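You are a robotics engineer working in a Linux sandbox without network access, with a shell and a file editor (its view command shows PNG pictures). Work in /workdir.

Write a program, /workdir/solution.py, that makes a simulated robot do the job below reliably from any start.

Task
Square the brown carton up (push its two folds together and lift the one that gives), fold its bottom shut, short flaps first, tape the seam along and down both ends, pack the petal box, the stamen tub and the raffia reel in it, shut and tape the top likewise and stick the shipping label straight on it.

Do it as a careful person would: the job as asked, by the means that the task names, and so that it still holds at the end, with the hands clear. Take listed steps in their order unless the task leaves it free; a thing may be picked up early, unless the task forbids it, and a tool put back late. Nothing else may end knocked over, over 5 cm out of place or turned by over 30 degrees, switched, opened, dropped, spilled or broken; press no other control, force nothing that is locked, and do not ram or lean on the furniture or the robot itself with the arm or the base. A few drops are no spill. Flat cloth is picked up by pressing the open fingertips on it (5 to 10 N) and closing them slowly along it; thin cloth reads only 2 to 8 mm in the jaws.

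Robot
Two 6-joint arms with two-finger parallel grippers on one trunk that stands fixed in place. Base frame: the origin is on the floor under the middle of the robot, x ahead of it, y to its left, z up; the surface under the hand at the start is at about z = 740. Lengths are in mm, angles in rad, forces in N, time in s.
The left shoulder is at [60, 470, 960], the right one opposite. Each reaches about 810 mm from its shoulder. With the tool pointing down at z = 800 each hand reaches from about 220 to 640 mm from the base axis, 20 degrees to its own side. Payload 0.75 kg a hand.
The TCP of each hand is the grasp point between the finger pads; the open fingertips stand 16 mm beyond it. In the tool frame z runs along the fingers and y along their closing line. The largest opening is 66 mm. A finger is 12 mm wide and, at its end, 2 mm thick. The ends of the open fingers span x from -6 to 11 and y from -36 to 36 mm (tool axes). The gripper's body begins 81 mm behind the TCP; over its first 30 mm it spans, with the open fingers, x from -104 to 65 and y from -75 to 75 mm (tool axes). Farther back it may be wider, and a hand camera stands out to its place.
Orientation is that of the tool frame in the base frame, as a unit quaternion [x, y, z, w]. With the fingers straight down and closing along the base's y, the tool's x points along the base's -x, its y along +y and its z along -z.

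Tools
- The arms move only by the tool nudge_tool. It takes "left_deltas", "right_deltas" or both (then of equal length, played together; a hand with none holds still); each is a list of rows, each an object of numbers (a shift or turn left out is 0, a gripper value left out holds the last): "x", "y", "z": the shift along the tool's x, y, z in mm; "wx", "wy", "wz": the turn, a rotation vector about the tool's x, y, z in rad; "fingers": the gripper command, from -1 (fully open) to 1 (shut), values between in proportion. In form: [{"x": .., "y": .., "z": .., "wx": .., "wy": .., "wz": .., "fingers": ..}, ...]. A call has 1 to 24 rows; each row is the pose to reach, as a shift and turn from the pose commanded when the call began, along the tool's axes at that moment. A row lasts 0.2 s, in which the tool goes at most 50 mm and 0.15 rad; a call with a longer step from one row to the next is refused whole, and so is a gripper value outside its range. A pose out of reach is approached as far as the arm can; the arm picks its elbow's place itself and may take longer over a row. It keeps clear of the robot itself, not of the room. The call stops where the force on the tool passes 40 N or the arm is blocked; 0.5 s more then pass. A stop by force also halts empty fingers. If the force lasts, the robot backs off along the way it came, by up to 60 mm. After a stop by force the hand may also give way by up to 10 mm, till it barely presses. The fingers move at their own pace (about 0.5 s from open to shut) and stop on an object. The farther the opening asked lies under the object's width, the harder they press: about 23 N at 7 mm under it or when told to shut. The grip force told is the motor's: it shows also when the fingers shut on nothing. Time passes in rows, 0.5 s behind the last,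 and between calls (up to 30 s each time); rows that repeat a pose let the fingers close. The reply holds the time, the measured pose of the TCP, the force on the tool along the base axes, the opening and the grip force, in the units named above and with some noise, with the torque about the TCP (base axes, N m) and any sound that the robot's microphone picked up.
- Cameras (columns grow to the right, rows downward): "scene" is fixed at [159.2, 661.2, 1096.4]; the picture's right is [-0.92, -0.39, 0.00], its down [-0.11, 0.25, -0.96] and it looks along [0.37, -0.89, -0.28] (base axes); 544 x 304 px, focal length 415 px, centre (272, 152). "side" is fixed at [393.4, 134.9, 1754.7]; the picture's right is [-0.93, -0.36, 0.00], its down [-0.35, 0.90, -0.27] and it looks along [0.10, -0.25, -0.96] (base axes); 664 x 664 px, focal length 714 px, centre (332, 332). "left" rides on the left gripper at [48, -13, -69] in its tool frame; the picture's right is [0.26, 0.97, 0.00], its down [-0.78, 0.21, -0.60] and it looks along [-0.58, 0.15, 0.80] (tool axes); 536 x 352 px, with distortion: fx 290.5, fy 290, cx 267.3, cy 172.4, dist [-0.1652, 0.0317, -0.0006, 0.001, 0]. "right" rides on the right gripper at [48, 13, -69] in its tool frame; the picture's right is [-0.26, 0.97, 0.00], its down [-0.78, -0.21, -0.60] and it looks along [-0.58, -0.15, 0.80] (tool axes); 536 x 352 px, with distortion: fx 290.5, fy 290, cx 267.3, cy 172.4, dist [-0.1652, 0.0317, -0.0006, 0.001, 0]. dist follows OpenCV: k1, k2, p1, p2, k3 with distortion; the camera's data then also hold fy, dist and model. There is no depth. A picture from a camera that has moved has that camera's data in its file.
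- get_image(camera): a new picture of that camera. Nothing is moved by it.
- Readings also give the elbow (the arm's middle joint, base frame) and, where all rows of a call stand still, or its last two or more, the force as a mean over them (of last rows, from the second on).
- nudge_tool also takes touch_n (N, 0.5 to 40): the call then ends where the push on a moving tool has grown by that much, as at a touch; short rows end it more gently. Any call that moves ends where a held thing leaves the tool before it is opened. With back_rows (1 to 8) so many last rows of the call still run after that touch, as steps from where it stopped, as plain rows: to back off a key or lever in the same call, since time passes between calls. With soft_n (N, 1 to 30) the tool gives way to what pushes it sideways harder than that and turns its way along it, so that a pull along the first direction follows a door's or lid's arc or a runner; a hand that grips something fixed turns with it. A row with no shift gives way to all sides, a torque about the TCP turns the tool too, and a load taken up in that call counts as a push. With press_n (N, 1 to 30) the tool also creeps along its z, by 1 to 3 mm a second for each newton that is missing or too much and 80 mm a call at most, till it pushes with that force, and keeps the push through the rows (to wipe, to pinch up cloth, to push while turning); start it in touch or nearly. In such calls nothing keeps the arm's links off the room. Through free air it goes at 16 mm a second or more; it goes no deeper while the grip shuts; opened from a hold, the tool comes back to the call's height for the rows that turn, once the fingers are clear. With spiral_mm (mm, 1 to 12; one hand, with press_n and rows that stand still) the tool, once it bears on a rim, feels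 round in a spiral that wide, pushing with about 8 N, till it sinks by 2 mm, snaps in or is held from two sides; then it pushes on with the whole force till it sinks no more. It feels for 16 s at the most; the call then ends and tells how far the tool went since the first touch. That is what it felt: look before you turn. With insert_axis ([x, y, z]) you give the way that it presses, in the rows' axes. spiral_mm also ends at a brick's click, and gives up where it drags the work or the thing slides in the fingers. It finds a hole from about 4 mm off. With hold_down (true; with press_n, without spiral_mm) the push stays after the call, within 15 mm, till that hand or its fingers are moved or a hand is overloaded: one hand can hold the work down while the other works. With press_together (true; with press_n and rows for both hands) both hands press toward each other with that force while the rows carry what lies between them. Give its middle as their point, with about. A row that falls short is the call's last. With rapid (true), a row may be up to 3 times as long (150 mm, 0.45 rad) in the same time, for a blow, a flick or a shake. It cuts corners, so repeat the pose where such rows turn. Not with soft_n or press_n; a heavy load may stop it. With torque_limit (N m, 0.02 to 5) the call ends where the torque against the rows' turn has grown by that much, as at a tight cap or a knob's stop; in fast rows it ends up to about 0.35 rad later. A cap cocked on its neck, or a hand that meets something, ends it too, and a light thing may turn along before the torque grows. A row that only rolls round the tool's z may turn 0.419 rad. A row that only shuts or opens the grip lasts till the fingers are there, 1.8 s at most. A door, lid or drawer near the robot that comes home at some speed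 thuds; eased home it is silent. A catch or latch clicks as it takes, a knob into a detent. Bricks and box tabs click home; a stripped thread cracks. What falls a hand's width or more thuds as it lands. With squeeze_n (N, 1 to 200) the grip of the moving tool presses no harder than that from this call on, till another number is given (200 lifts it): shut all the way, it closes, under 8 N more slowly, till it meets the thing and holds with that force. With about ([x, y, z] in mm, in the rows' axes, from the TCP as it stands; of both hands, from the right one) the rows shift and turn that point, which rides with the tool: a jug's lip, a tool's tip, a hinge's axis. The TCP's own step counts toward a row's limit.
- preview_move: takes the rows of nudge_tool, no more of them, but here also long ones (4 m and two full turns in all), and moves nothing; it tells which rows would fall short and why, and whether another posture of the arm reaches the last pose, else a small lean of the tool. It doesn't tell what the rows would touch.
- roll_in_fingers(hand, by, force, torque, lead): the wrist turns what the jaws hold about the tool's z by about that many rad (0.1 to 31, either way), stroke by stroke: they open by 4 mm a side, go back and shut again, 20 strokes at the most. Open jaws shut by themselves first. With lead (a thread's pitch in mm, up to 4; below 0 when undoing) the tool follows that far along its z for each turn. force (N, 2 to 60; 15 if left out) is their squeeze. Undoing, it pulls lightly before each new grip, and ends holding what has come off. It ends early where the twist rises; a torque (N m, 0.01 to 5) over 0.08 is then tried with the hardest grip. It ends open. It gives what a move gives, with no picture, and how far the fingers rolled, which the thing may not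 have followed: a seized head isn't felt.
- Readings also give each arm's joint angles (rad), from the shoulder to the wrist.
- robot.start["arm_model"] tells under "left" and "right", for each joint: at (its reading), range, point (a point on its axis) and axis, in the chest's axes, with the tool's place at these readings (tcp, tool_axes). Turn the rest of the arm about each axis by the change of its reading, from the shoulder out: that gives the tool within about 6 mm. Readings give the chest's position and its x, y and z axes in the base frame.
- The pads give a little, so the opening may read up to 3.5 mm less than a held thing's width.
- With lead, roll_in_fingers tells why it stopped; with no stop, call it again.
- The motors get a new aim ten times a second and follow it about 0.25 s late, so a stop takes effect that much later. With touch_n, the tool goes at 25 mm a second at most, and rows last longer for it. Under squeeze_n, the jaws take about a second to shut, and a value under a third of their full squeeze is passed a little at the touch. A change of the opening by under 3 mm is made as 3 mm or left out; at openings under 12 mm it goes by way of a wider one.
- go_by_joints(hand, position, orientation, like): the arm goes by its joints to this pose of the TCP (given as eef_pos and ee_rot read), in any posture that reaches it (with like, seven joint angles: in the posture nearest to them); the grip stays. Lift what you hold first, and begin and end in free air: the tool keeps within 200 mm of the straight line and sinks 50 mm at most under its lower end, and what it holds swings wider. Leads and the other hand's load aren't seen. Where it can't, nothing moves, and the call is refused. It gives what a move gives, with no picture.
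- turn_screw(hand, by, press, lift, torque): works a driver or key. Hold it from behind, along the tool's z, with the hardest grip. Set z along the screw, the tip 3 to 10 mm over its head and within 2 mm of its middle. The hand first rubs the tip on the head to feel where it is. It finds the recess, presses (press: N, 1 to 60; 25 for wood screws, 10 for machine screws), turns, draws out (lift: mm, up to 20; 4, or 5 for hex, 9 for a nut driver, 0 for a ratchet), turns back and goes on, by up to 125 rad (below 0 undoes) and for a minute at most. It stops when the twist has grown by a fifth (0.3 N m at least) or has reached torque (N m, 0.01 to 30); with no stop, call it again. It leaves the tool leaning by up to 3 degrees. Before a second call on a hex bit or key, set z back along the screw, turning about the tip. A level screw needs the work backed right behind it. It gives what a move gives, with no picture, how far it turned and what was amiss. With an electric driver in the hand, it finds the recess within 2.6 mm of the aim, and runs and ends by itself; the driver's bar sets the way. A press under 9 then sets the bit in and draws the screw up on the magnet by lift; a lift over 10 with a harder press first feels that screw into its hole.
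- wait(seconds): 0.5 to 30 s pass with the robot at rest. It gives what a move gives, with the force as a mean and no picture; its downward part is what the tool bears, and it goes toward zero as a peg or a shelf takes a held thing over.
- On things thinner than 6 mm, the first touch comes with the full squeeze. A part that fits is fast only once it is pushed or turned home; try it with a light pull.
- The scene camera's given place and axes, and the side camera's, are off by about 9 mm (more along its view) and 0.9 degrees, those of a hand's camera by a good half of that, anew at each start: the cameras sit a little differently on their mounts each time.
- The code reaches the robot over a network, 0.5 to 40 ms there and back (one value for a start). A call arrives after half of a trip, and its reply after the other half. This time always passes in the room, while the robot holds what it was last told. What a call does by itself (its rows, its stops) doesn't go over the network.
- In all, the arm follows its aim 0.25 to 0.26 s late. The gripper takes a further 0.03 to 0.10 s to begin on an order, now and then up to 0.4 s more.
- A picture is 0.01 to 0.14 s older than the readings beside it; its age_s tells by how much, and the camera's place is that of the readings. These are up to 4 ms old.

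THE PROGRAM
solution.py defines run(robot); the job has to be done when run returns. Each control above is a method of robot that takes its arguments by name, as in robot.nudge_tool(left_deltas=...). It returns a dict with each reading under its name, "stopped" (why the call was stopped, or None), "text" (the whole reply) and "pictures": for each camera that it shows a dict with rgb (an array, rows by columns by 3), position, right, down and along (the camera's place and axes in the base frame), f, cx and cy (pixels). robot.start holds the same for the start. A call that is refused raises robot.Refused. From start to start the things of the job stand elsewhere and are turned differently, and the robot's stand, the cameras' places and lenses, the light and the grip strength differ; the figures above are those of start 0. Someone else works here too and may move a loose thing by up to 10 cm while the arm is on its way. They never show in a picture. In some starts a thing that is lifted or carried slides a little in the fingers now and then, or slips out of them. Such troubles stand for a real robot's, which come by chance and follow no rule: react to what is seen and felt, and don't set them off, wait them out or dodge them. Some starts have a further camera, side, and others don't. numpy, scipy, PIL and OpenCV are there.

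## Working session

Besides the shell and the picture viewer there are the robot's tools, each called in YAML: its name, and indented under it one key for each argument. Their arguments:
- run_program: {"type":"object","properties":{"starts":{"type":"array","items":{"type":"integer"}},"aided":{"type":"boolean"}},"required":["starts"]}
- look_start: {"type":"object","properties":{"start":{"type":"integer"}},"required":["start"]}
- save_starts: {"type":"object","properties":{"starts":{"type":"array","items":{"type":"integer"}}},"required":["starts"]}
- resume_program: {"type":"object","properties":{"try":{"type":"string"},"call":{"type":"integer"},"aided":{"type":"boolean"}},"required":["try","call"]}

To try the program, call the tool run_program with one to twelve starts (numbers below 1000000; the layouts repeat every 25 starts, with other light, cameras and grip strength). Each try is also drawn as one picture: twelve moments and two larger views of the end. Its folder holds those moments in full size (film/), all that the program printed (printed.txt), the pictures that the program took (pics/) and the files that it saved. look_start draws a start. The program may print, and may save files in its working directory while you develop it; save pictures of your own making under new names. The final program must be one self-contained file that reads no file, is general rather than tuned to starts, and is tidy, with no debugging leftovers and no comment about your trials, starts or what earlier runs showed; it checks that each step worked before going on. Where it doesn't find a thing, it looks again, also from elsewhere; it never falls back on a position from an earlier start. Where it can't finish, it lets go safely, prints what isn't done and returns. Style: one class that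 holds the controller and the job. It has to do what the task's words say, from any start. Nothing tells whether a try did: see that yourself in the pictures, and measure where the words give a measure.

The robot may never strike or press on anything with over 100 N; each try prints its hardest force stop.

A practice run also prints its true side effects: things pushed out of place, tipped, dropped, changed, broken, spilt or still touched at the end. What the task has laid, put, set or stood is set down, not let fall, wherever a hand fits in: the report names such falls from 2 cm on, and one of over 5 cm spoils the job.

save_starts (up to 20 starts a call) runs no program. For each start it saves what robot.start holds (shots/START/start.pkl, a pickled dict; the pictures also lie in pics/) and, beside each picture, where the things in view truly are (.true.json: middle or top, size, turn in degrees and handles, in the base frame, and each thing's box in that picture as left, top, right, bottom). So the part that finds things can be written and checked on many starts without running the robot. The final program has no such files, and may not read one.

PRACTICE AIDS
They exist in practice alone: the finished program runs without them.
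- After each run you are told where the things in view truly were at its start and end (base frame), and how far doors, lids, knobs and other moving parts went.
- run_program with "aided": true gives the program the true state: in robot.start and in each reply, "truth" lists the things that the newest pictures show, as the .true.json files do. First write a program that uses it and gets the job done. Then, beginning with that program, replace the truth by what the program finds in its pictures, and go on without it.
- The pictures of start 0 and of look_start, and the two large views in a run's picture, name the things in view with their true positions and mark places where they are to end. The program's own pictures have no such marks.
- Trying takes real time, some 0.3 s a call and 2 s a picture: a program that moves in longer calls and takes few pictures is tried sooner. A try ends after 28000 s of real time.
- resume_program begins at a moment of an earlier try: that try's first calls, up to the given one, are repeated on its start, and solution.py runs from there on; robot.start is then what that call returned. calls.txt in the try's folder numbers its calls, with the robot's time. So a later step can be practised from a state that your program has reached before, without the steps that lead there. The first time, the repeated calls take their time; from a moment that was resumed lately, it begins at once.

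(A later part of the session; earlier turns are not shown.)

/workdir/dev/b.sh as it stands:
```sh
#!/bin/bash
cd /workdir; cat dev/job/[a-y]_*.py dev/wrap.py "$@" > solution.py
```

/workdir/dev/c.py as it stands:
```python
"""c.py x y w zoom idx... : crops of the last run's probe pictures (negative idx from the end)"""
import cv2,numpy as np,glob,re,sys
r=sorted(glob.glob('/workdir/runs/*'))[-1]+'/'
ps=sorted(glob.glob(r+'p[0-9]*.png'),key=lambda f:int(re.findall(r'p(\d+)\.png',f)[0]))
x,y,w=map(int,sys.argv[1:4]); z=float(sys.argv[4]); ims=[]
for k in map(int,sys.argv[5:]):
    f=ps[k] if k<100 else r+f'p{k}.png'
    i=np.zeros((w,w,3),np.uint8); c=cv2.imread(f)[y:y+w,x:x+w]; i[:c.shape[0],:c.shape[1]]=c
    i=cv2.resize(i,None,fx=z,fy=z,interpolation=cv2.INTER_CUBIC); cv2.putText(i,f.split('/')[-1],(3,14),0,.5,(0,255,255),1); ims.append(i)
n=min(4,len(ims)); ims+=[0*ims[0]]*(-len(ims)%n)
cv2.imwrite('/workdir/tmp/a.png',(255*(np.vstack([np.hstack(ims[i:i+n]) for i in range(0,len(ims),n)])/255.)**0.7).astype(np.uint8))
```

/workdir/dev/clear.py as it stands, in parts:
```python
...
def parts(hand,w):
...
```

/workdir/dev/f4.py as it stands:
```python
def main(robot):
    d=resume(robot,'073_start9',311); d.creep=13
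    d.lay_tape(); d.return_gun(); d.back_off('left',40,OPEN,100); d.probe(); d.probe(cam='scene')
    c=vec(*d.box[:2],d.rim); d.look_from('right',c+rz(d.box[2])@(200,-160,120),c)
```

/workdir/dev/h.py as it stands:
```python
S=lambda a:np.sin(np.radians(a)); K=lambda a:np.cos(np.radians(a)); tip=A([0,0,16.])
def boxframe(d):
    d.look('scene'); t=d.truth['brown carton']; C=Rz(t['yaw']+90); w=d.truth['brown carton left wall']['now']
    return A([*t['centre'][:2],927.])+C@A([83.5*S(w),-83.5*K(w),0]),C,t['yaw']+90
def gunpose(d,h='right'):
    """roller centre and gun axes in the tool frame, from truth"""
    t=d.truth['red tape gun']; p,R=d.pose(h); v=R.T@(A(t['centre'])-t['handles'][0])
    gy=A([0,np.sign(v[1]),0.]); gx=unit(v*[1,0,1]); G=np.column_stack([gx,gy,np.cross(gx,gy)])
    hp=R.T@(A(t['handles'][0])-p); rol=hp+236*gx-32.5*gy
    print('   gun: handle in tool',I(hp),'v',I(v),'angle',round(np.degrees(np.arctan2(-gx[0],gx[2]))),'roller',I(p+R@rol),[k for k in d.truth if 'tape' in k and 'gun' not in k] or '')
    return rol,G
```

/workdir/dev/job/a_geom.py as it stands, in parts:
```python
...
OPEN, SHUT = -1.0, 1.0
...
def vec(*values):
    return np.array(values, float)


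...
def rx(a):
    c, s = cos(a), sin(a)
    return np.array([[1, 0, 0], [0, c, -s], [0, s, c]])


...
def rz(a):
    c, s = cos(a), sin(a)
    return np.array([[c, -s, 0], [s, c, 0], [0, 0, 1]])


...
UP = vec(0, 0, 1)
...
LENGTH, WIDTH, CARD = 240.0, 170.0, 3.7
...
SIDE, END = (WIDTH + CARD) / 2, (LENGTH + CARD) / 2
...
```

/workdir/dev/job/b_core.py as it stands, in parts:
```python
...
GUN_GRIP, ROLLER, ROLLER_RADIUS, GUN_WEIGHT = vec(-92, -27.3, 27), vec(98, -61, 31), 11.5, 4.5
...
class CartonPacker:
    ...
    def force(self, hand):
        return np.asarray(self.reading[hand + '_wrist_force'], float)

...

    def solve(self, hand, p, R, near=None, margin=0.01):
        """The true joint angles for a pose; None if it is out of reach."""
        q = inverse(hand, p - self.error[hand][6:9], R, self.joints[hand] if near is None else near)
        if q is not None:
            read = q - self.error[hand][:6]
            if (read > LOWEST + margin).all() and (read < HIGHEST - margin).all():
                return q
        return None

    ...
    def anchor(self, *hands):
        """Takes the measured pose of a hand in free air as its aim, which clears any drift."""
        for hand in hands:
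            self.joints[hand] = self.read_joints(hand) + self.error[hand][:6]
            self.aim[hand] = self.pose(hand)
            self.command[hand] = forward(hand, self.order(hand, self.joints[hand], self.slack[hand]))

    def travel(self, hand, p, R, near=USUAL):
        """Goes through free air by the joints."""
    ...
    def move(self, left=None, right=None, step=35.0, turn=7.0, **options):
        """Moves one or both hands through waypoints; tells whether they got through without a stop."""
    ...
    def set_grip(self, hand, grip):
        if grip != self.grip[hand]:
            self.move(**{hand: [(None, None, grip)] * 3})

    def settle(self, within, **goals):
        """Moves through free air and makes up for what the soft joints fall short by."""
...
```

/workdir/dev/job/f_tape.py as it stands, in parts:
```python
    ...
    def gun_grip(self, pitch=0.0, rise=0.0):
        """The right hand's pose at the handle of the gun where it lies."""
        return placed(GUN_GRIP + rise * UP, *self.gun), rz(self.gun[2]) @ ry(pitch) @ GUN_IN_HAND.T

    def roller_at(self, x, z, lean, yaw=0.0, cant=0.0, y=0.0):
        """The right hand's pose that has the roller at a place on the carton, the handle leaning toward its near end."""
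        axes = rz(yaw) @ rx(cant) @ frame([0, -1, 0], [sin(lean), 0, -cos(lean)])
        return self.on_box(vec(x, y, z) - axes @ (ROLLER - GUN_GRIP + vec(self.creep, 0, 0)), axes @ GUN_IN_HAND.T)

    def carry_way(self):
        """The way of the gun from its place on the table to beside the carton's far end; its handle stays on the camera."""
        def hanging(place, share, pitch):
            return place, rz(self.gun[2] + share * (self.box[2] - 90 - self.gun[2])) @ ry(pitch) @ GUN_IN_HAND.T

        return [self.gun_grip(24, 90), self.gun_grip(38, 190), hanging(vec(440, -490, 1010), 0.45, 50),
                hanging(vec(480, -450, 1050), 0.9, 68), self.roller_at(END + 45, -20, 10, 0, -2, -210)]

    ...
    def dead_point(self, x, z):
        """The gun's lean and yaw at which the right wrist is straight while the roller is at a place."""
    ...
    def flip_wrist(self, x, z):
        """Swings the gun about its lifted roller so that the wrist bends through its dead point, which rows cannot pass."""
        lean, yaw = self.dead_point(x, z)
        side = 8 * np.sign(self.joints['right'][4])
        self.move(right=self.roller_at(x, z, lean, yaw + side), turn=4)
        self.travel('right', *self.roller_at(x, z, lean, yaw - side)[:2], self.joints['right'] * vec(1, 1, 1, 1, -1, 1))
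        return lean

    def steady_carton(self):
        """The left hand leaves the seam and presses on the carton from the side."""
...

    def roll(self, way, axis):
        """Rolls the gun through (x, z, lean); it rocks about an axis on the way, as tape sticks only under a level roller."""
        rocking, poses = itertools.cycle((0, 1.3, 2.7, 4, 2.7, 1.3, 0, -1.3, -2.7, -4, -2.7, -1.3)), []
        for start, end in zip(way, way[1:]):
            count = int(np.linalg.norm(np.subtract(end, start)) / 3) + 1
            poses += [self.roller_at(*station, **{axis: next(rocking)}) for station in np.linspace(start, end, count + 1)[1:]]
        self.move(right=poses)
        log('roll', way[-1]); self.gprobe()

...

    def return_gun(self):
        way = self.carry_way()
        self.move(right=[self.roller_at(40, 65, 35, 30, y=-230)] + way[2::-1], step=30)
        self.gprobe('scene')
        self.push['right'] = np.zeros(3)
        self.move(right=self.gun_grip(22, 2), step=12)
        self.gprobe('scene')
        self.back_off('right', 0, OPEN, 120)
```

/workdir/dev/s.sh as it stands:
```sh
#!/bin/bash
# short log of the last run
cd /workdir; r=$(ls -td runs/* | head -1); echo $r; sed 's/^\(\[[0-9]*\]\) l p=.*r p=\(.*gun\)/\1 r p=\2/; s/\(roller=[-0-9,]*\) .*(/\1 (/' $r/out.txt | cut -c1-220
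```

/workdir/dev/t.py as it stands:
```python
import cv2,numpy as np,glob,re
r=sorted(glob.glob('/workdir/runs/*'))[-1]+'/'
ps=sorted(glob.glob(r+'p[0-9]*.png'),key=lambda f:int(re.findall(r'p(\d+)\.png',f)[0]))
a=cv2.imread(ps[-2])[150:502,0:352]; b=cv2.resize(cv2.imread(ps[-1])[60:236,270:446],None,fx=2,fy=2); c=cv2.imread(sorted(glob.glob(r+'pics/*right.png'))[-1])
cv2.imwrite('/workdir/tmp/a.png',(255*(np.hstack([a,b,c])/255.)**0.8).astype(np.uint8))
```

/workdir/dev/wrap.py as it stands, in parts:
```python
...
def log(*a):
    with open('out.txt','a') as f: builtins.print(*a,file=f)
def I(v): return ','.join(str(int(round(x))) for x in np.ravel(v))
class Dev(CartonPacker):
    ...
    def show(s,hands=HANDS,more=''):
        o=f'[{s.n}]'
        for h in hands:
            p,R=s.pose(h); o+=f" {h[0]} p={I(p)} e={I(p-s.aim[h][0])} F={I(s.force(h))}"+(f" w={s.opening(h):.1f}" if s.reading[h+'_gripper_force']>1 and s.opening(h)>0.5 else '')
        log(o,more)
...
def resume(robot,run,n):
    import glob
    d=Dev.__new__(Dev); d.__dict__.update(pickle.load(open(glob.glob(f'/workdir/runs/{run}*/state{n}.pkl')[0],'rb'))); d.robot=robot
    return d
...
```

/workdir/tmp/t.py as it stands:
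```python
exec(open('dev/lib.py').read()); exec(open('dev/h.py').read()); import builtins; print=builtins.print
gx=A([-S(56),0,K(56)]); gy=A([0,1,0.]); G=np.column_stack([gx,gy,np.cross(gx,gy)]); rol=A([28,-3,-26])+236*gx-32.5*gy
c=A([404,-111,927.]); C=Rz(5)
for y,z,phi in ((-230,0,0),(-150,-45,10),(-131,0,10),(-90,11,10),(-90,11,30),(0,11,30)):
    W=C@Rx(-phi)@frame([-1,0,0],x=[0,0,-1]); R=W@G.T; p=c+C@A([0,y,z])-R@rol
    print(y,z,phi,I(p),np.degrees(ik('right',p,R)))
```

```bash
cd /workdir; dev/s.sh; python3 dev/t.py
```

```text
runs/079_start9
cmd 100,-46,-1
[316] r p=559,-193,1085 e=6,-8,1 F=-6,-3,-7 w=22.3 t=315 gun h=14,2,10 tw=4 pv=2 roller=138,-7,-49 (448,-68,876 163 90)
cmd 100,-28,-1
[320] r p=556,-192,1110 e=3,-7,8 F=-8,-3,-8 w=22.6 t=318 gun h=16,2,12 tw=5 pv=4 roller=136,3,-25 (448,-68,876 163 90)
cmd 100,-10,-1
[323] r p=556,-192,1129 e=3,-7,9 F=-7,-3,-7 w=22.6 t=320 gun h=17,2,13 tw=5 pv=5 roller=137,5,-7 (448,-68,876 163 90)
  TEXT 326 ['heard: rip']
cmd 110,11,15
[327] r p=506,-172,1147 e=-1,-1,3 F=3,2,1 w=22.0 t=324 gun h=18,4,13 tw=2 pv=6 roller=120,10,12 (448,-67,876 163 90)
  TEXT 328 ['heard: rip, rip']
cmd 25,11,18
[329] r p=416,-144,1146 e=-1,-3,3 F=7,3,5 w=22.0 t=327 gun h=19,2,12 tw=3 pv=5 roller=44,7,14 (448,-67,876 163 90)
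[335] r p=415,-145,1145 e=-1,-4,3 F=4,3,2 w=22.0 t=335 gun h=18,2,12 tw=3 pv=5 roller=43,7,14 (448,-67,876 163 90)
cmd 40,27,18
  TEXT 339 ['heard: rip']
cmd 40,5,54
[340] r p=322,-109,1078 e=0,1,-1 F=2,0,2 w=22.0 t=341 gun h=17,2,11 tw=3 pv=5 roller=52,12,14 (448,-67,876 163 90)
  TEXT 341 ['heard: rip, rip, rip, rip']
cmd -150,5,58
[343] r p=131,-50,1062 e=-1,-1,-7 F=3,-6,-5 w=21.8 t=347 gun h=18,2,10 tw=2 pv=4 roller=-145,3,0 (448,-67,876 163 90)
[345] r p=123,-46,1063 e=0,0,0 F=3,-6,-4 w=21.8 t=348 gun h=17,2,11 tw=2 pv=4 roller=-150,7,6 (448,-67,876 163 90)
cmd -117,5,60
[347] r p=161,-57,1066 e=1,1,3 F=-1,6,-3 w=21.8 t=349 gun h=17,2,10 tw=2 pv=4 roller=-107,6,14 (451,-68,876 163 90)
[349] r p=127,-47,1044 e=0,0,0 F=2,-7,-5 w=21.8 t=351 gun h=17,3,10 tw=2 pv=4 roller=-143,6,-9 (451,-68,876 163 90)
  TEXT 350 ['heard: rip']
cmd -117,-15,60
[351] r p=151,-53,1041 e=-8,4,-2 F=-8,8,-4 w=22.0 t=352 gun h=18,3,10 tw=0 pv=1 roller=-127,0,-24 (453,-69,876 164 90)
[353] r p=125,-46,1028 e=0,0,0 F=3,-6,-4 w=22.0 t=353 gun h=18,3,10 tw=-1 pv=1 roller=-150,-3,-34 (453,-69,876 164 90)
cmd -117,-30,60
[355] r p=152,-56,1026 e=-7,2,-2 F=-7,8,-6 w=22.0 t=354 gun h=17,2,10 tw=0 pv=1 roller=-124,-4,-38 (455,-69,876 164 90)
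  TEXT 356 ['heard: rip']
cmd -147,-20,48
  TEXT 357 ['heard: snap']
cmd -160,65,42
[358] r p=163,-57,1165 e=-1,2,-1 F=-1,2,-8 w=22.0 t=357 gun h=17,3,11 tw=-0 pv=1 roller=-161,-4,60 (455,-69,876 164 90)
[359] l p=428,-78,946 e=0,1,2 F=1,-1,16 r p=163,-57,1165 e=-1,2,-1 F=-1,2,-8 w=22.0 w 88 B 90 90 90 90 T -0 ? ? 0 (455,-69,876 164 90)
[365] r p=504,-511,860 e=1,-1,3 F=1,0,0 w=22.0 t=368 gun h=18,1,3 tw=0 pv=1 roller=376,-265,-153 (455,-69,876 164 90)
[367] r p=502,-512,771 e=-1,-2,2 F=2,-1,3 w=21.8 t=370 gun h=14,5,-11 tw=-0 pv=-20 roller=386,-261,-160 (455,-69,876 164 90)
[370] l p=429,-47,1068 e=0,0,0 F=-6,7,-3 r p=504,-512,888 e=0,0,1 F=1,2,-4 w 88 B 90 90 90 90 T -0 ? ? 0 (455,-69,876 164 90)
[371] l p=429,-47,1068 e=0,0,0 F=-6,7,-3 r p=504,-512,888 e=0,0,1 F=1,2,-4 w 88 B 90 90 90 90 T -0 ? ? 0 (455,-69,876 164 90)
```

View /workdir/tmp/a.png

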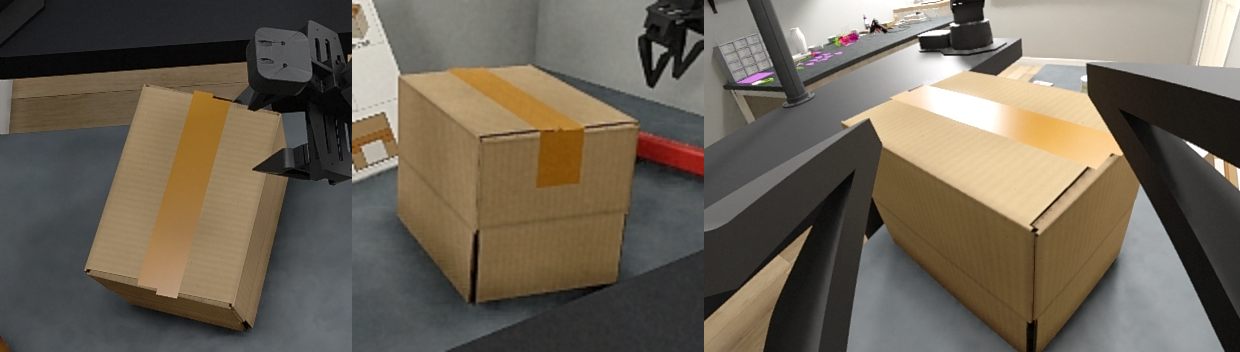

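```bash
cd /workdir; python3 - <<'E'
f='dev/job/f_tape.py'; s=open(f).read()
i=s.index("    def roll(self"); j=s.index("    def return_gun")
s=s[:i]+'''    def dab(self, start, end):
        """Swings the roller briskly against a wall, as the gun gives way in the jaws to a slow push; tells whether tape ran."""
        self.settle(3, right=self.roller_at(*start))
        self.move(right=self.roller_at(*end), step=60, turn=9)
        heard = 'rip' in self.reading['text']
        self.gprobe()
        return heard

    def roll(self, force, *way):
        """Rolls the gun along the seam under a force."""
        self.push['right'] = (GUN_WEIGHT - force) * UP
        self.move(right=[self.roller_at(*station) for station in way], step=7, turn=4)
        self.push['right'] = GUN_WEIGHT * UP
        self.gprobe()

    def lay_tape(self):
        """Takes the tape up the far wall, along the seam and down the near wall, and pulls it away till it parts."""
        wall, top, at = END + CARD / 2 + ROLLER_RADIUS, CARD / 2 + ROLLER_RADIUS, self.roller_at
        self.move(right=self.carry_way() + [at(wall + 25, -48, 10, y=-100)], step=30)
        for depth in (32, 42, 52):
            if self.dab((wall + 14, -48, 9), (wall - depth, -48, 1)):
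                break
        for z in (-32, -14):
            self.dab((wall + 14, z, 9), (wall - depth, z, 1))
        self.move(right=[at(wall + 10, -14, 9), at(wall + 5, top + 14, 9)])
        self.settle(2, right=at(108, top + 8, 15))
        self.roll(8, (108, top - 2, 15), (20, top - 2, 18))
        self.steady_carton()
        x = next(x for x in range(40, -100, -15) if self.dead_point(x, top + 14)[1] > 12)
        self.roll(8, (x, top - 2, 18))
        self.move(right=at(x, top + 14, 18), step=8)
        lean = self.flip_wrist(x, top + 14)
        self.roll(6, (x + 10, top - 8, lean), (-wall - 15, top - 8, 58))
        for z in (-10, -25, -40):
            self.dab((-wall - 18, z, 60), (-wall + 16, z, 60))
        self.move(right=[at(-wall - 12, -25, 48), at(-wall - 25, 65, 42)], step=14)
        self.gprobe()
        self.move(right=at(x, 65, lean, -10), step=25)
        self.flip_wrist(x, 65)

'''+s[j:]
s=s.replace("def roller_at(self, x, z, lean, yaw=0.0, cant=0.0, y=0.0):","def roller_at(self, x, z, lean, yaw=0.0, y=0.0):").replace(" @ rx(cant)","").replace("self.roller_at(END + 45, -20, 10, 0, -2, -210)","self.roller_at(END + 45, -20, 10, y=-210)")
open(f,'w').write(s)
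E
dev/b.sh dev/f4.py; python3 dev/mock.py 073_start9 311
```

```text
mock ok
```

resume_program:
  try: "073_start9"
  call: 311
  aided: true

```text
start 9: the program ran to its end; ended at 381 s after 57 calls; force stops 0; side effects: none; picture: runs/080_start9/film.png
truly, at the start (base frame, mm): brown carton middle [433.0, -36.0, 742.0], turned -104.0 degrees; petal box middle [319.0, 286.0, 760.0], turned -106.0 degrees; brown carton inside top [390.0, -25.0, 828.0], turned -104.0 degrees; stamen tub middle [453.0, 343.0, 769.0], turned -90.0 degrees; raffia reel middle [442.0, 235.0, 765.0], turned -84.0 degrees; shipping label middle [560.0, 308.0, 815.0], turned -118.0 degrees; brown carton left bottom flap middle [354.0, 19.0, 749.0], turned to 0.0 degrees (shut 90.0, open 0.0); brown carton front bottom flap middle [342.0, -14.0, 742.0], turned to 0.0 degrees (shut 90.0, open 0.0); brown carton left wall middle [441.0, -2.0, 749.0], turned to 2.0 degrees (shut 90.0, open 0.0); brown carton back bottom flap middle [302.0, -179.0, 752.0], turned to 0.0 degrees (shut 90.0, open 0.0); brown carton back wall middle [393.0, -201.0, 752.0], turned to 178.0 degrees (shut 90.0, open 0.0); brown carton left top flap middle [529.0, -23.0, 749.0], turned to 0.0 degrees (shut 90.0, open 0.0); brown carton front top flap middle [524.0, -58.0, 742.0], turned to 0.0 degrees (shut 90.0, open 0.0); brown carton back top flap middle [484.0, -223.0, 752.0], turned to 0.0 degrees (shut 90.0, open 0.0); label feeder middle [583.0, 296.0, 777.0], turned -118.0 degrees; carton leaflet middle [776.0, -47.0, 873.0], turned -77.0 degrees
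truly, at the end (base frame, mm): brown carton middle [456.0, -69.0, 876.0], turned 164.0 degrees; petal box middle [319.0, 286.0, 760.0], turned -106.0 degrees; brown carton inside top [433.0, -153.0, 921.0], turned 164.0 degrees; stamen tub middle [453.0, 343.0, 769.0], turned -90.0 degrees; raffia reel middle [442.0, 235.0, 765.0], turned -84.0 degrees; shipping label middle [560.0, 308.0, 815.0], turned -118.0 degrees; brown carton front bottom flap middle [445.0, -111.0, 927.0], turned to 90.2 degrees (shut 90.0, open 0.0); brown carton left bottom flap middle [506.0, -171.0, 923.0], turned to 90.0 degrees (shut 90.0, open 0.0); brown carton back bottom flap middle [415.0, -193.0, 927.0], turned to 90.0 degrees (shut 90.0, open 0.0); brown carton left wall middle [548.0, -185.0, 876.0], turned to 87.8 degrees (shut 90.0, open 0.0); brown carton right bottom flap middle [354.0, -132.0, 923.0], turned to 90.0 degrees (shut 90.0, open 0.0); brown carton back wall middle [404.0, -235.0, 876.0], turned to 92.2 degrees (shut 90.0, open 0.0); brown carton right wall middle [313.0, -119.0, 876.0], turned to 87.8 degrees (shut 90.0, open 0.0); brown carton left top flap middle [548.0, -185.0, 787.0], turned to -0.2 degrees (shut 90.0, open 0.0); brown carton back top flap middle [404.0, -234.0, 783.0], turned to 0.7 degrees (shut 90.0, open 0.0); brown carton front top flap middle [456.0, -70.0, 783.0], turned to 0.7 degrees (shut 90.0, open 0.0)
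truly, parts that move: brown carton left bottom flap turns from 90 (shut) to 0 (open) degrees: 0 at the start, 0 to 90 on the way, 90 at the end; brown carton front bottom flap turns from 90 (shut) to 0 (open) degrees: 0 at the start, 0 to 90.3 on the way, 90.2 at the end; brown carton left wall turns from 90 (shut) to 0 (open) degrees: 2 at the start, 2 to 87.8 on the way, 87.8 at the end; brown carton back bottom flap turns from 90 (shut) to 0 (open) degrees: 0 at the start, 0 to 90.3 on the way, 90 at the end; brown carton back wall turns from 90 (shut) to 0 (open) degrees: 178 at the start, 92.2 to 178 on the way, 92.2 at the end; brown carton left top flap turns from 90 (shut) to 0 (open) degrees: 0 at the start, -0.2 to 0 on the way, -0.2 at the end; brown carton front top flap turns from 90 (shut) to 0 (open) degrees: 0 at the start, -0.7 to 0.8 on the way, 0.7 at the end; brown carton back top flap turns from 90 (shut) to 0 (open) degrees: 0 at the start, 0 to 0.7 on the way, 0.7 at the end
```

```bash
cd /workdir; dev/s.sh; python3 dev/t.py
```

```text
runs/080_start9
  TEXT 315 ['heard: rip']
[316] r p=554,-187,1082 e=5,-4,-1 F=9,2,-2 w=22.6 t=315 gun h=15,2,10 tw=5 pv=2 roller=138,-1,-52 (448,-68,876 163 90)
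[320] r p=554,-189,1098 e=5,-5,-1 F=16,2,-3 w=22.3 t=318 gun h=16,3,12 tw=4 pv=4 roller=136,3,-37 (448,-68,876 163 90)
[324] r p=553,-187,1116 e=4,-3,-1 F=14,3,-1 w=22.6 t=320 gun h=17,1,13 tw=5 pv=6 roller=137,10,-20 (448,-68,876 163 90)
  TEXT 328 ['heard: snap, rip, rip, rip']
[329] r p=412,-141,1144 e=0,-2,2 F=8,4,4 w=22.3 t=328 gun h=18,2,12 tw=4 pv=5 roller=43,10,14 (449,-66,876 163 90)
[336] r p=415,-143,1146 e=-1,-2,3 F=-6,-1,-2 w=22.0 t=337 gun h=18,2,12 tw=3 pv=6 roller=41,11,14 (449,-66,876 163 90)
  TEXT 340 ['heard: rip, rip, rip, rip']
  TEXT 341 ['heard: rip']
[342] r p=133,-50,1062 e=0,-1,-7 F=3,-5,-5 w=21.8 t=350 gun h=17,2,10 tw=2 pv=4 roller=-143,5,1 (449,-66,876 163 90)
  TEXT 344 ['heard: rip']
[345] r p=150,-54,1047 e=-7,3,-1 F=-8,9,-4 w=22.0 t=352 gun h=17,3,11 tw=-0 pv=2 roller=-127,1,-18 (454,-68,876 164 90)
  TEXT 347 ['heard: rip']
[348] r p=152,-55,1031 e=-6,1,-2 F=-7,8,-5 w=22.0 t=354 gun h=17,2,10 tw=0 pv=1 roller=-124,-2,-33 (455,-69,876 164 90)
  TEXT 350 ['heard: rip']
[351] r p=153,-55,1016 e=-5,2,-2 F=-6,8,-6 w=22.0 t=356 gun h=18,3,9 tw=0 pv=1 roller=-123,-3,-47 (457,-69,876 164 90)
  TEXT 352 ['heard: snap']
[353] r p=162,-56,1165 e=-2,3,0 F=0,1,-8 w=22.0 t=359 gun h=18,2,11 tw=1 pv=2 roller=-159,-1,61 (456,-69,876 164 90)
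[359] r p=503,-511,860 e=0,-1,3 F=2,0,-1 w=22.0 t=370 gun h=17,3,3 tw=-0 pv=1 roller=375,-268,-152 (457,-69,876 164 90)
[361] r p=502,-512,770 e=-1,-2,1 F=1,0,2 w=22.0 t=372 gun h=14,5,-11 tw=0 pv=-20 roller=385,-259,-161 (457,-69,876 164 90)
[364] l p=431,-47,1068 e=0,0,0 F=-7,7,-3 r p=504,-511,889 e=1,-1,2 F=0,0,-4 w 88 B 90 90 90 90 T 1 ? ? 0 (456,-69,876 164 90)
[365] l p=431,-47,1068 e=0,0,0 F=-7,7,-3 r p=504,-511,889 e=1,-1,2 F=0,0,-4 w 88 B 90 90 90 90 T 1 ? ? 0 (456,-69,876 164 90)
```

View /workdir/tmp/a.png

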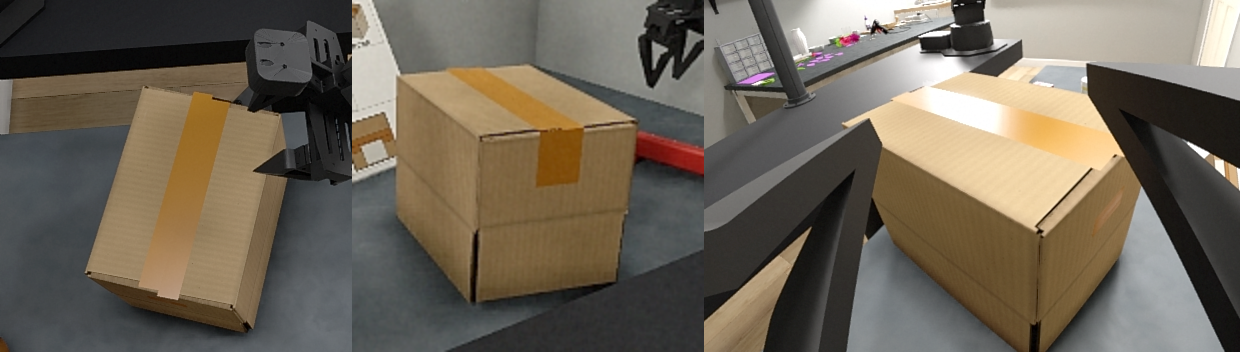

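```bash
cd /workdir; python3 - <<'E'
f='dev/job/f_tape.py'; s=open(f).read()
i=s.index("    def dab(self"); j=s.index("    def roll(self")
s=s[:i]+'''    def dab(self, heights, stroke):
        """Swings the roller briskly against an end wall, since the gun gives way in the jaws to a slow push.

        `stroke(z, extra)` gives the swing's two ends. Goes on, harder, till the tape has been heard to run three times.
        """
        heard = 0
        for extra, z in itertools.product((0, 8, 16), heights):
            start, end = stroke(z, extra)
            self.settle(3, right=self.roller_at(*start))
            self.move(right=self.roller_at(*end), step=99, turn=20)
            heard += 'rip' in self.reading['text']
            self.gprobe()
            if heard == 3:
                break

'''+s[j:]
i=s.index("        for depth in (32"); j=s.index("        self.move(right=[at(wall + 10")
s=s[:i]+"        self.dab((-48, -34, -20, -6), lambda z, extra: ((wall + 22, z, 9), (wall - 52 - extra, z, -3)))\n"+s[j:]
s=s.replace("self.move(right=[at(wall + 10, -14, 9), at(wall + 5, top + 14, 9)])","self.move(right=[at(wall + 10, -10, 9), at(wall + 5, top + 14, 9)], step=20)")
i=s.index("        for z in (-10, -25"); j=s.index("        self.move(right=[at(-wall - 12")
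s=s[:i]+"        self.dab((-8, -22, -36, -48), lambda z, extra: ((-wall - 16, z, 58), (-wall + 16 + extra, z, 60)))\n"+s[j:]
open(f,'w').write(s)
E
dev/b.sh dev/f4.py; python3 dev/mock.py 073_start9 311
```

```text
mock ok
```

resume_program:
  try: "073_start9"
  call: 311
  aided: true

```text
start 9: the program ran to its end; ended at 382 s after 58 calls; force stops 0; side effects: none; picture: runs/081_start9/film.png
truly, at the start (base frame, mm): brown carton middle [433.0, -36.0, 742.0], turned -104.0 degrees; petal box middle [319.0, 286.0, 760.0], turned -106.0 degrees; brown carton inside top [390.0, -25.0, 828.0], turned -104.0 degrees; stamen tub middle [453.0, 343.0, 769.0], turned -90.0 degrees; raffia reel middle [442.0, 235.0, 765.0], turned -84.0 degrees; shipping label middle [560.0, 308.0, 815.0], turned -118.0 degrees; brown carton left bottom flap middle [354.0, 19.0, 749.0], turned to 0.0 degrees (shut 90.0, open 0.0); brown carton front bottom flap middle [342.0, -14.0, 742.0], turned to 0.0 degrees (shut 90.0, open 0.0); brown carton left wall middle [441.0, -2.0, 749.0], turned to 2.0 degrees (shut 90.0, open 0.0); brown carton back bottom flap middle [302.0, -179.0, 752.0], turned to 0.0 degrees (shut 90.0, open 0.0); brown carton back wall middle [393.0, -201.0, 752.0], turned to 178.0 degrees (shut 90.0, open 0.0); brown carton left top flap middle [529.0, -23.0, 749.0], turned to 0.0 degrees (shut 90.0, open 0.0); brown carton front top flap middle [524.0, -58.0, 742.0], turned to 0.0 degrees (shut 90.0, open 0.0); brown carton back top flap middle [484.0, -223.0, 752.0], turned to 0.0 degrees (shut 90.0, open 0.0); label feeder middle [583.0, 296.0, 777.0], turned -118.0 degrees; carton leaflet middle [776.0, -47.0, 873.0],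 turned -77.0 degrees
truly, at the end (base frame, mm): brown carton middle [447.0, -66.0, 876.0], turned 163.0 degrees; petal box middle [319.0, 286.0, 760.0], turned -106.0 degrees; brown carton inside top [422.0, -149.0, 921.0], turned 163.0 degrees; stamen tub middle [453.0, 343.0, 769.0], turned -90.0 degrees; raffia reel middle [442.0, 235.0, 765.0], turned -84.0 degrees; shipping label middle [560.0, 308.0, 815.0], turned -118.0 degrees; brown carton front bottom flap middle [435.0, -107.0, 927.0], turned to 90.2 degrees (shut 90.0, open 0.0); brown carton left bottom flap middle [495.0, -169.0, 923.0], turned to 89.9 degrees (shut 90.0, open 0.0); brown carton left wall middle [536.0, -183.0, 876.0], turned to 87.8 degrees (shut 90.0, open 0.0); brown carton back bottom flap middle [404.0, -189.0, 927.0], turned to 90.0 degrees (shut 90.0, open 0.0); brown carton right bottom flap middle [343.0, -127.0, 923.0], turned to 89.9 degrees (shut 90.0, open 0.0); brown carton back wall middle [391.0, -230.0, 876.0], turned to 92.2 degrees (shut 90.0, open 0.0); brown carton right wall middle [302.0, -113.0, 876.0], turned to 87.8 degrees (shut 90.0, open 0.0); brown carton left top flap middle [536.0, -183.0, 787.0], turned to -0.2 degrees (shut 90.0, open 0.0); brown carton back top flap middle [392.0, -229.0, 783.0], turned to 1.7 degrees (shut 90.0, open 0.0); brown carton front top flap middle [447.0, -66.0, 783.0], turned to -0.4 degrees (shut 90.0, open 0.0)
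truly, parts that move: brown carton left bottom flap turns from 90 (shut) to 0 (open) degrees: 0 at the start, 0 to 90 on the way, 89.9 at the end; brown carton front bottom flap turns from 90 (shut) to 0 (open) degrees: 0 at the start, 0 to 90.3 on the way, 90.2 at the end; brown carton left wall turns from 90 (shut) to 0 (open) degrees: 2 at the start, 2 to 87.8 on the way, 87.8 at the end; brown carton back bottom flap turns from 90 (shut) to 0 (open) degrees: 0 at the start, 0 to 90.3 on the way, 90 at the end; brown carton back wall turns from 90 (shut) to 0 (open) degrees: 178 at the start, 92.2 to 178 on the way, 92.2 at the end; brown carton left top flap turns from 90 (shut) to 0 (open) degrees: 0 at the start, -0.2 to 0 on the way, -0.2 at the end; brown carton front top flap turns from 90 (shut) to 0 (open) degrees: 0 at the start, -0.7 to 0 on the way, -0.4 at the end; brown carton back top flap turns from 90 (shut) to 0 (open) degrees: 0 at the start, 0 to 1.7 on the way, 1.7 at the end
```

```bash
cd /workdir; dev/s.sh; python3 dev/t.py
```

```text
runs/081_start9
[316] r p=551,-186,1073 e=7,-4,-7 F=15,4,-4 w=24.1 t=315 gun h=15,0,10 tw=10 pv=3 roller=138,-2,-61 (448,-68,876 163 90)
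  TEXT 318 ['heard: rip']
[319] r p=552,-188,1087 e=9,-6,-8 F=16,4,-2 w=23.8 t=317 gun h=19,0,13 tw=9 pv=6 roller=139,8,-50 (447,-67,876 163 90)
  TEXT 321 ['heard: rip']
[322] r p=552,-187,1099 e=8,-5,-9 F=16,3,-4 w=23.2 t=320 gun h=20,1,14 tw=9 pv=7 roller=138,12,-39 (447,-66,876 163 90)
  TEXT 326 ['heard: snap, rip, rip, rip']
[327] r p=411,-142,1149 e=-1,-2,7 F=7,2,8 w=21.8 t=328 gun h=22,4,14 tw=1 pv=6 roller=36,12,14 (447,-66,876 163 90)
[337] r p=414,-141,1151 e=-3,0,8 F=-6,-3,4 w=21.8 t=338 gun h=23,4,14 tw=2 pv=6 roller=35,15,14 (447,-66,876 163 90)
  TEXT 341 ['heard: rip, rip, rip, rip']
  TEXT 342 ['heard: rip']
[343] r p=132,-49,1061 e=-1,-1,-7 F=2,-6,-5 w=21.8 t=351 gun h=23,5,13 tw=-1 pv=5 roller=-147,6,-12 (447,-66,876 163 90)
[346] r p=155,-55,1048 e=-2,2,-2 F=-4,9,-5 w=22.6 t=353 gun h=24,7,14 tw=-8 pv=5 roller=-134,7,-37 (447,-66,876 163 90)
[349] r p=156,-56,1034 e=-2,1,-2 F=-4,8,-6 w=22.9 t=355 gun h=24,8,13 tw=-8 pv=4 roller=-135,6,-54 (447,-66,876 163 90)
[352] r p=156,-56,1020 e=-1,1,-2 F=-5,8,-5 w=22.9 t=357 gun h=24,7,12 tw=-8 pv=2 roller=-134,0,-67 (447,-66,876 163 90)
[354] r p=163,-58,1164 e=-1,1,-2 F=0,2,-9 w=22.9 t=359 gun h=24,7,13 tw=-8 pv=3 roller=-181,1,40 (447,-66,876 163 90)
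  TEXT 355 ['heard: snap']
[360] r p=504,-512,864 e=1,-2,7 F=0,-1,2 w=22.0 t=371 gun h=25,5,6 tw=-4 pv=5 roller=383,-282,-159 (447,-66,876 163 90)
[362] r p=501,-512,769 e=-1,-2,0 F=1,-1,2 w=21.8 t=373 gun h=19,5,-7 tw=-0 pv=-21 roller=392,-261,-157 (447,-66,876 163 90)
[365] l p=432,-46,1069 e=0,0,0 F=-5,6,-4 r p=503,-511,888 e=1,0,2 F=1,0,-4 w 88 B 90 90 90 90 T -0 ? ? 0 (447,-66,876 163 90)
[366] l p=432,-46,1069 e=0,0,0 F=-5,6,-4 r p=503,-511,888 e=1,0,2 F=1,0,-4 w 88 B 90 90 90 90 T -0 ? ? 0 (447,-66,876 163 90)
```

View /workdir/tmp/a.png

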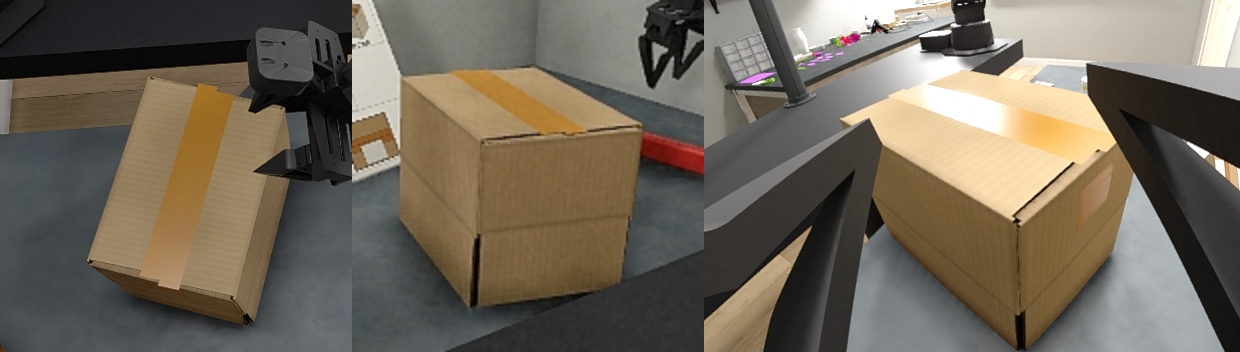

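```bash
cd /workdir; sed -i "s/heard += 'rip' in self.reading\['text'\]/heard += self.heard('rip')/" dev/job/f_tape.py; python3 - <<'E'
f='/workdir/dev/job/b_core.py'; s=open(f).read()
s=s.replace('''    def solve(self''','''    def heard(self, sound):
        return any(line.startswith('heard') and sound in line for line in self.reading['text'].splitlines())

    def solve(self''')
open(f,'w').write(s)
E
cat > dev/f5.py <<'E'
def main(robot):
    d=resume(robot,'073_start9',305); d.gun=vec(589.3,-468.8,8.8); d.creep=8
    wall, top = END + CARD / 2 + ROLLER_RADIUS, CARD / 2 + ROLLER_RADIUS
    p,R=d.gun_grip(24); p=p+11*R[:,2]+rz(d.gun[2])@vec(-4,0,0)
    d.travel('right', p + 110 * UP, R); d.settle(1.5, right=(p + 40 * UP, R, OPEN)); d.move(right=(p, R), step=10); d.show()
    d.set_grip('right', SHUT); d.push['right'] = GUN_WEIGHT * UP; d.gprobe('scene')
    at=d.roller_at
    def go(*a,step=8):
        d.move(right=at(*a),step=step,turn=4); log('cmd',I(a)); d.gprobe()
    d.move(right=d.carry_way() + [at(wall + 25, -45, 10, y=-100)], step=30)
    d.settle(2,right=at(wall+15,-45,9)); d.gprobe()
    for o in (15,30,45):
        go(wall-o,-45,6-o*0.2); d.anchor('right')
    go(wall-45,-25,-3); go(wall-45,-5,-3)
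    go(wall+20,-5,9)
E
dev/b.sh dev/f5.py; python3 dev/mock.py 073_start9 305
```

```text
mock ok
```

resume_program:
  try: "073_start9"
  call: 305
  aided: true

```text
start 9: the program ran to its end; ended at 326 s after 29 calls; force stops 0; side effects: carton back bottom is still touched; carton front bottom is still touched; tape gun is still touched; picture: runs/082_start9/film.png
truly, at the start (base frame, mm): brown carton middle [433.0, -36.0, 742.0], turned -104.0 degrees; petal box middle [319.0, 286.0, 760.0], turned -106.0 degrees; brown carton inside top [390.0, -25.0, 828.0], turned -104.0 degrees; stamen tub middle [453.0, 343.0, 769.0], turned -90.0 degrees; raffia reel middle [442.0, 235.0, 765.0], turned -84.0 degrees; shipping label middle [560.0, 308.0, 815.0], turned -118.0 degrees; brown carton left bottom flap middle [354.0, 19.0, 749.0], turned to 0.0 degrees (shut 90.0, open 0.0); brown carton front bottom flap middle [342.0, -14.0, 742.0], turned to 0.0 degrees (shut 90.0, open 0.0); brown carton left wall middle [441.0, -2.0, 749.0], turned to 2.0 degrees (shut 90.0, open 0.0); brown carton back bottom flap middle [302.0, -179.0, 752.0], turned to 0.0 degrees (shut 90.0, open 0.0); brown carton back wall middle [393.0, -201.0, 752.0], turned to 178.0 degrees (shut 90.0, open 0.0); brown carton left top flap middle [529.0, -23.0, 749.0], turned to 0.0 degrees (shut 90.0, open 0.0); brown carton front top flap middle [524.0, -58.0, 742.0], turned to 0.0 degrees (shut 90.0, open 0.0); brown carton back top flap middle [484.0, -223.0, 752.0], turned to 0.0 degrees (shut 90.0, open 0.0); label feeder middle [583.0, 296.0, 777.0], turned -118.0 degrees; carton leaflet middle [776.0, -47.0, 873.0], turned -77.0 degrees
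truly, at the end (base frame, mm): brown carton middle [448.0, -67.0, 876.0], turned 163.0 degrees; petal box middle [319.0, 286.0, 760.0], turned -106.0 degrees; brown carton inside top [423.0, -150.0, 921.0], turned 163.0 degrees; stamen tub middle [453.0, 343.0, 769.0], turned -90.0 degrees; raffia reel middle [442.0, 235.0, 765.0], turned -84.0 degrees; shipping label middle [560.0, 308.0, 815.0], turned -118.0 degrees; brown carton right bottom flap middle [344.0, -127.0, 923.0], turned to 90.0 degrees (shut 90.0, open 0.0); brown carton right wall middle [303.0, -113.0, 876.0], turned to 87.8 degrees (shut 90.0, open 0.0); red tape gun middle [581.0, -213.0, 1060.0], turned -44.0 degrees; brown carton back bottom flap middle [403.0, -190.0, 927.0], turned to 90.3 degrees (shut 90.0, open 0.0); brown carton front bottom flap middle [436.0, -108.0, 927.0], turned to 90.3 degrees (shut 90.0, open 0.0); brown carton back wall middle [391.0, -231.0, 876.0], turned to 92.2 degrees (shut 90.0, open 0.0); brown carton right top flap middle [304.0, -113.0, 786.0], turned to 0.4 degrees (shut 90.0, open 0.0); brown carton left bottom flap middle [495.0, -171.0, 923.0], turned to 90.0 degrees (shut 90.0, open 0.0); brown carton front top flap middle [448.0, -67.0, 783.0], turned to 0.1 degrees (shut 90.0, open 0.0); brown carton left wall middle [536.0, -185.0, 876.0], turned to 87.8 degrees (shut 90.0, open 0.0)
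truly, parts that move: brown carton left bottom flap turns from 90 (shut) to 0 (open) degrees: 0 at the start, 0 to 90 on the way, 90 at the end; brown carton front bottom flap turns from 90 (shut) to 0 (open) degrees: 0 at the start, 0 to 90.3 on the way, 90.3 at the end; brown carton left wall turns from 90 (shut) to 0 (open) degrees: 2 at the start, 2 to 87.8 on the way, 87.8 at the end; brown carton back bottom flap turns from 90 (shut) to 0 (open) degrees: 0 at the start, -5.8 to 90.3 on the way, 90.3 at the end; brown carton back wall turns from 90 (shut) to 0 (open) degrees: 178 at the start, 92.2 to 178 on the way, 92.2 at the end; brown carton left top flap turns from 90 (shut) to 0 (open) degrees: 0 at the start, 0 to 0 on the way, 0 at the end; brown carton front top flap turns from 90 (shut) to 0 (open) degrees: 0 at the start, -0.7 to 0.4 on the way, 0.1 at the end; brown carton back top flap turns from 90 (shut) to 0 (open) degrees: 0 at the start, 0 to 2.2 on the way, 1.3 at the end
```

```bash
cd /workdir; dev/s.sh; python3 dev/c.py 0 300 240 2 1 4
```

```text
runs/082_start9
[312] l p=340,-127,944 e=1,0,4 F=0,2,18 r p=504,-512,761 e=3,-1,5 F=-5,1,9 
[314] r p=504,-514,761 e=3,-4,5 F=-5,-2,9 w=20.3 t=306 gun h=7,4,-10 tw=3 pv=-23 roller=378,-253,-158 (448,-68,876 163 90)
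[322] r p=567,-189,1083 e=0,1,0 F=0,1,-6 w=20.3 t=319 gun h=9,5,13 tw=1 pv=-3 roller=155,-21,-45 (448,-68,876 163 90)
cmd 120,-45,3
[324] r p=562,-191,1084 e=3,-4,2 F=-4,-3,-6 w=20.3 t=320 gun h=9,5,14 tw=1 pv=-3 roller=138,-25,-45 (448,-68,876 163 90)
cmd 105,-45,0
[326] r p=556,-190,1085 e=2,-4,4 F=-5,-5,-7 w=21.2 t=321 gun h=10,2,15 tw=6 pv=-1 roller=138,-22,-45 (448,-68,876 163 90)
cmd 90,-45,-3
[328] r p=551,-185,1082 e=1,-1,4 F=7,-2,-1 w=23.2 t=322 gun h=11,0,14 tw=10 pv=-2 roller=135,-20,-48 (448,-67,876 163 90)
cmd 90,-25,-3
[330] r p=550,-184,1095 e=0,0,-4 F=-5,-6,-8 w=24.1 t=323 gun h=12,-1,14 tw=13 pv=-3 roller=139,-25,-36 (448,-67,877 163 90)
cmd 90,-5,-3
[332] r p=550,-182,1116 e=0,2,-2 F=-6,-5,-9 w=24.1 t=324 gun h=12,-1,14 tw=13 pv=-3 roller=138,-22,-15 (448,-67,877 163 90)
cmd 155,-5,9
[334] r p=566,-182,1118 e=-6,9,-5 F=-8,-3,-7 w=20.0 t=326 gun h=13,5,15 tw=2 pv=-2 roller=141,-17,-14 (448,-67,876 163 90)
```

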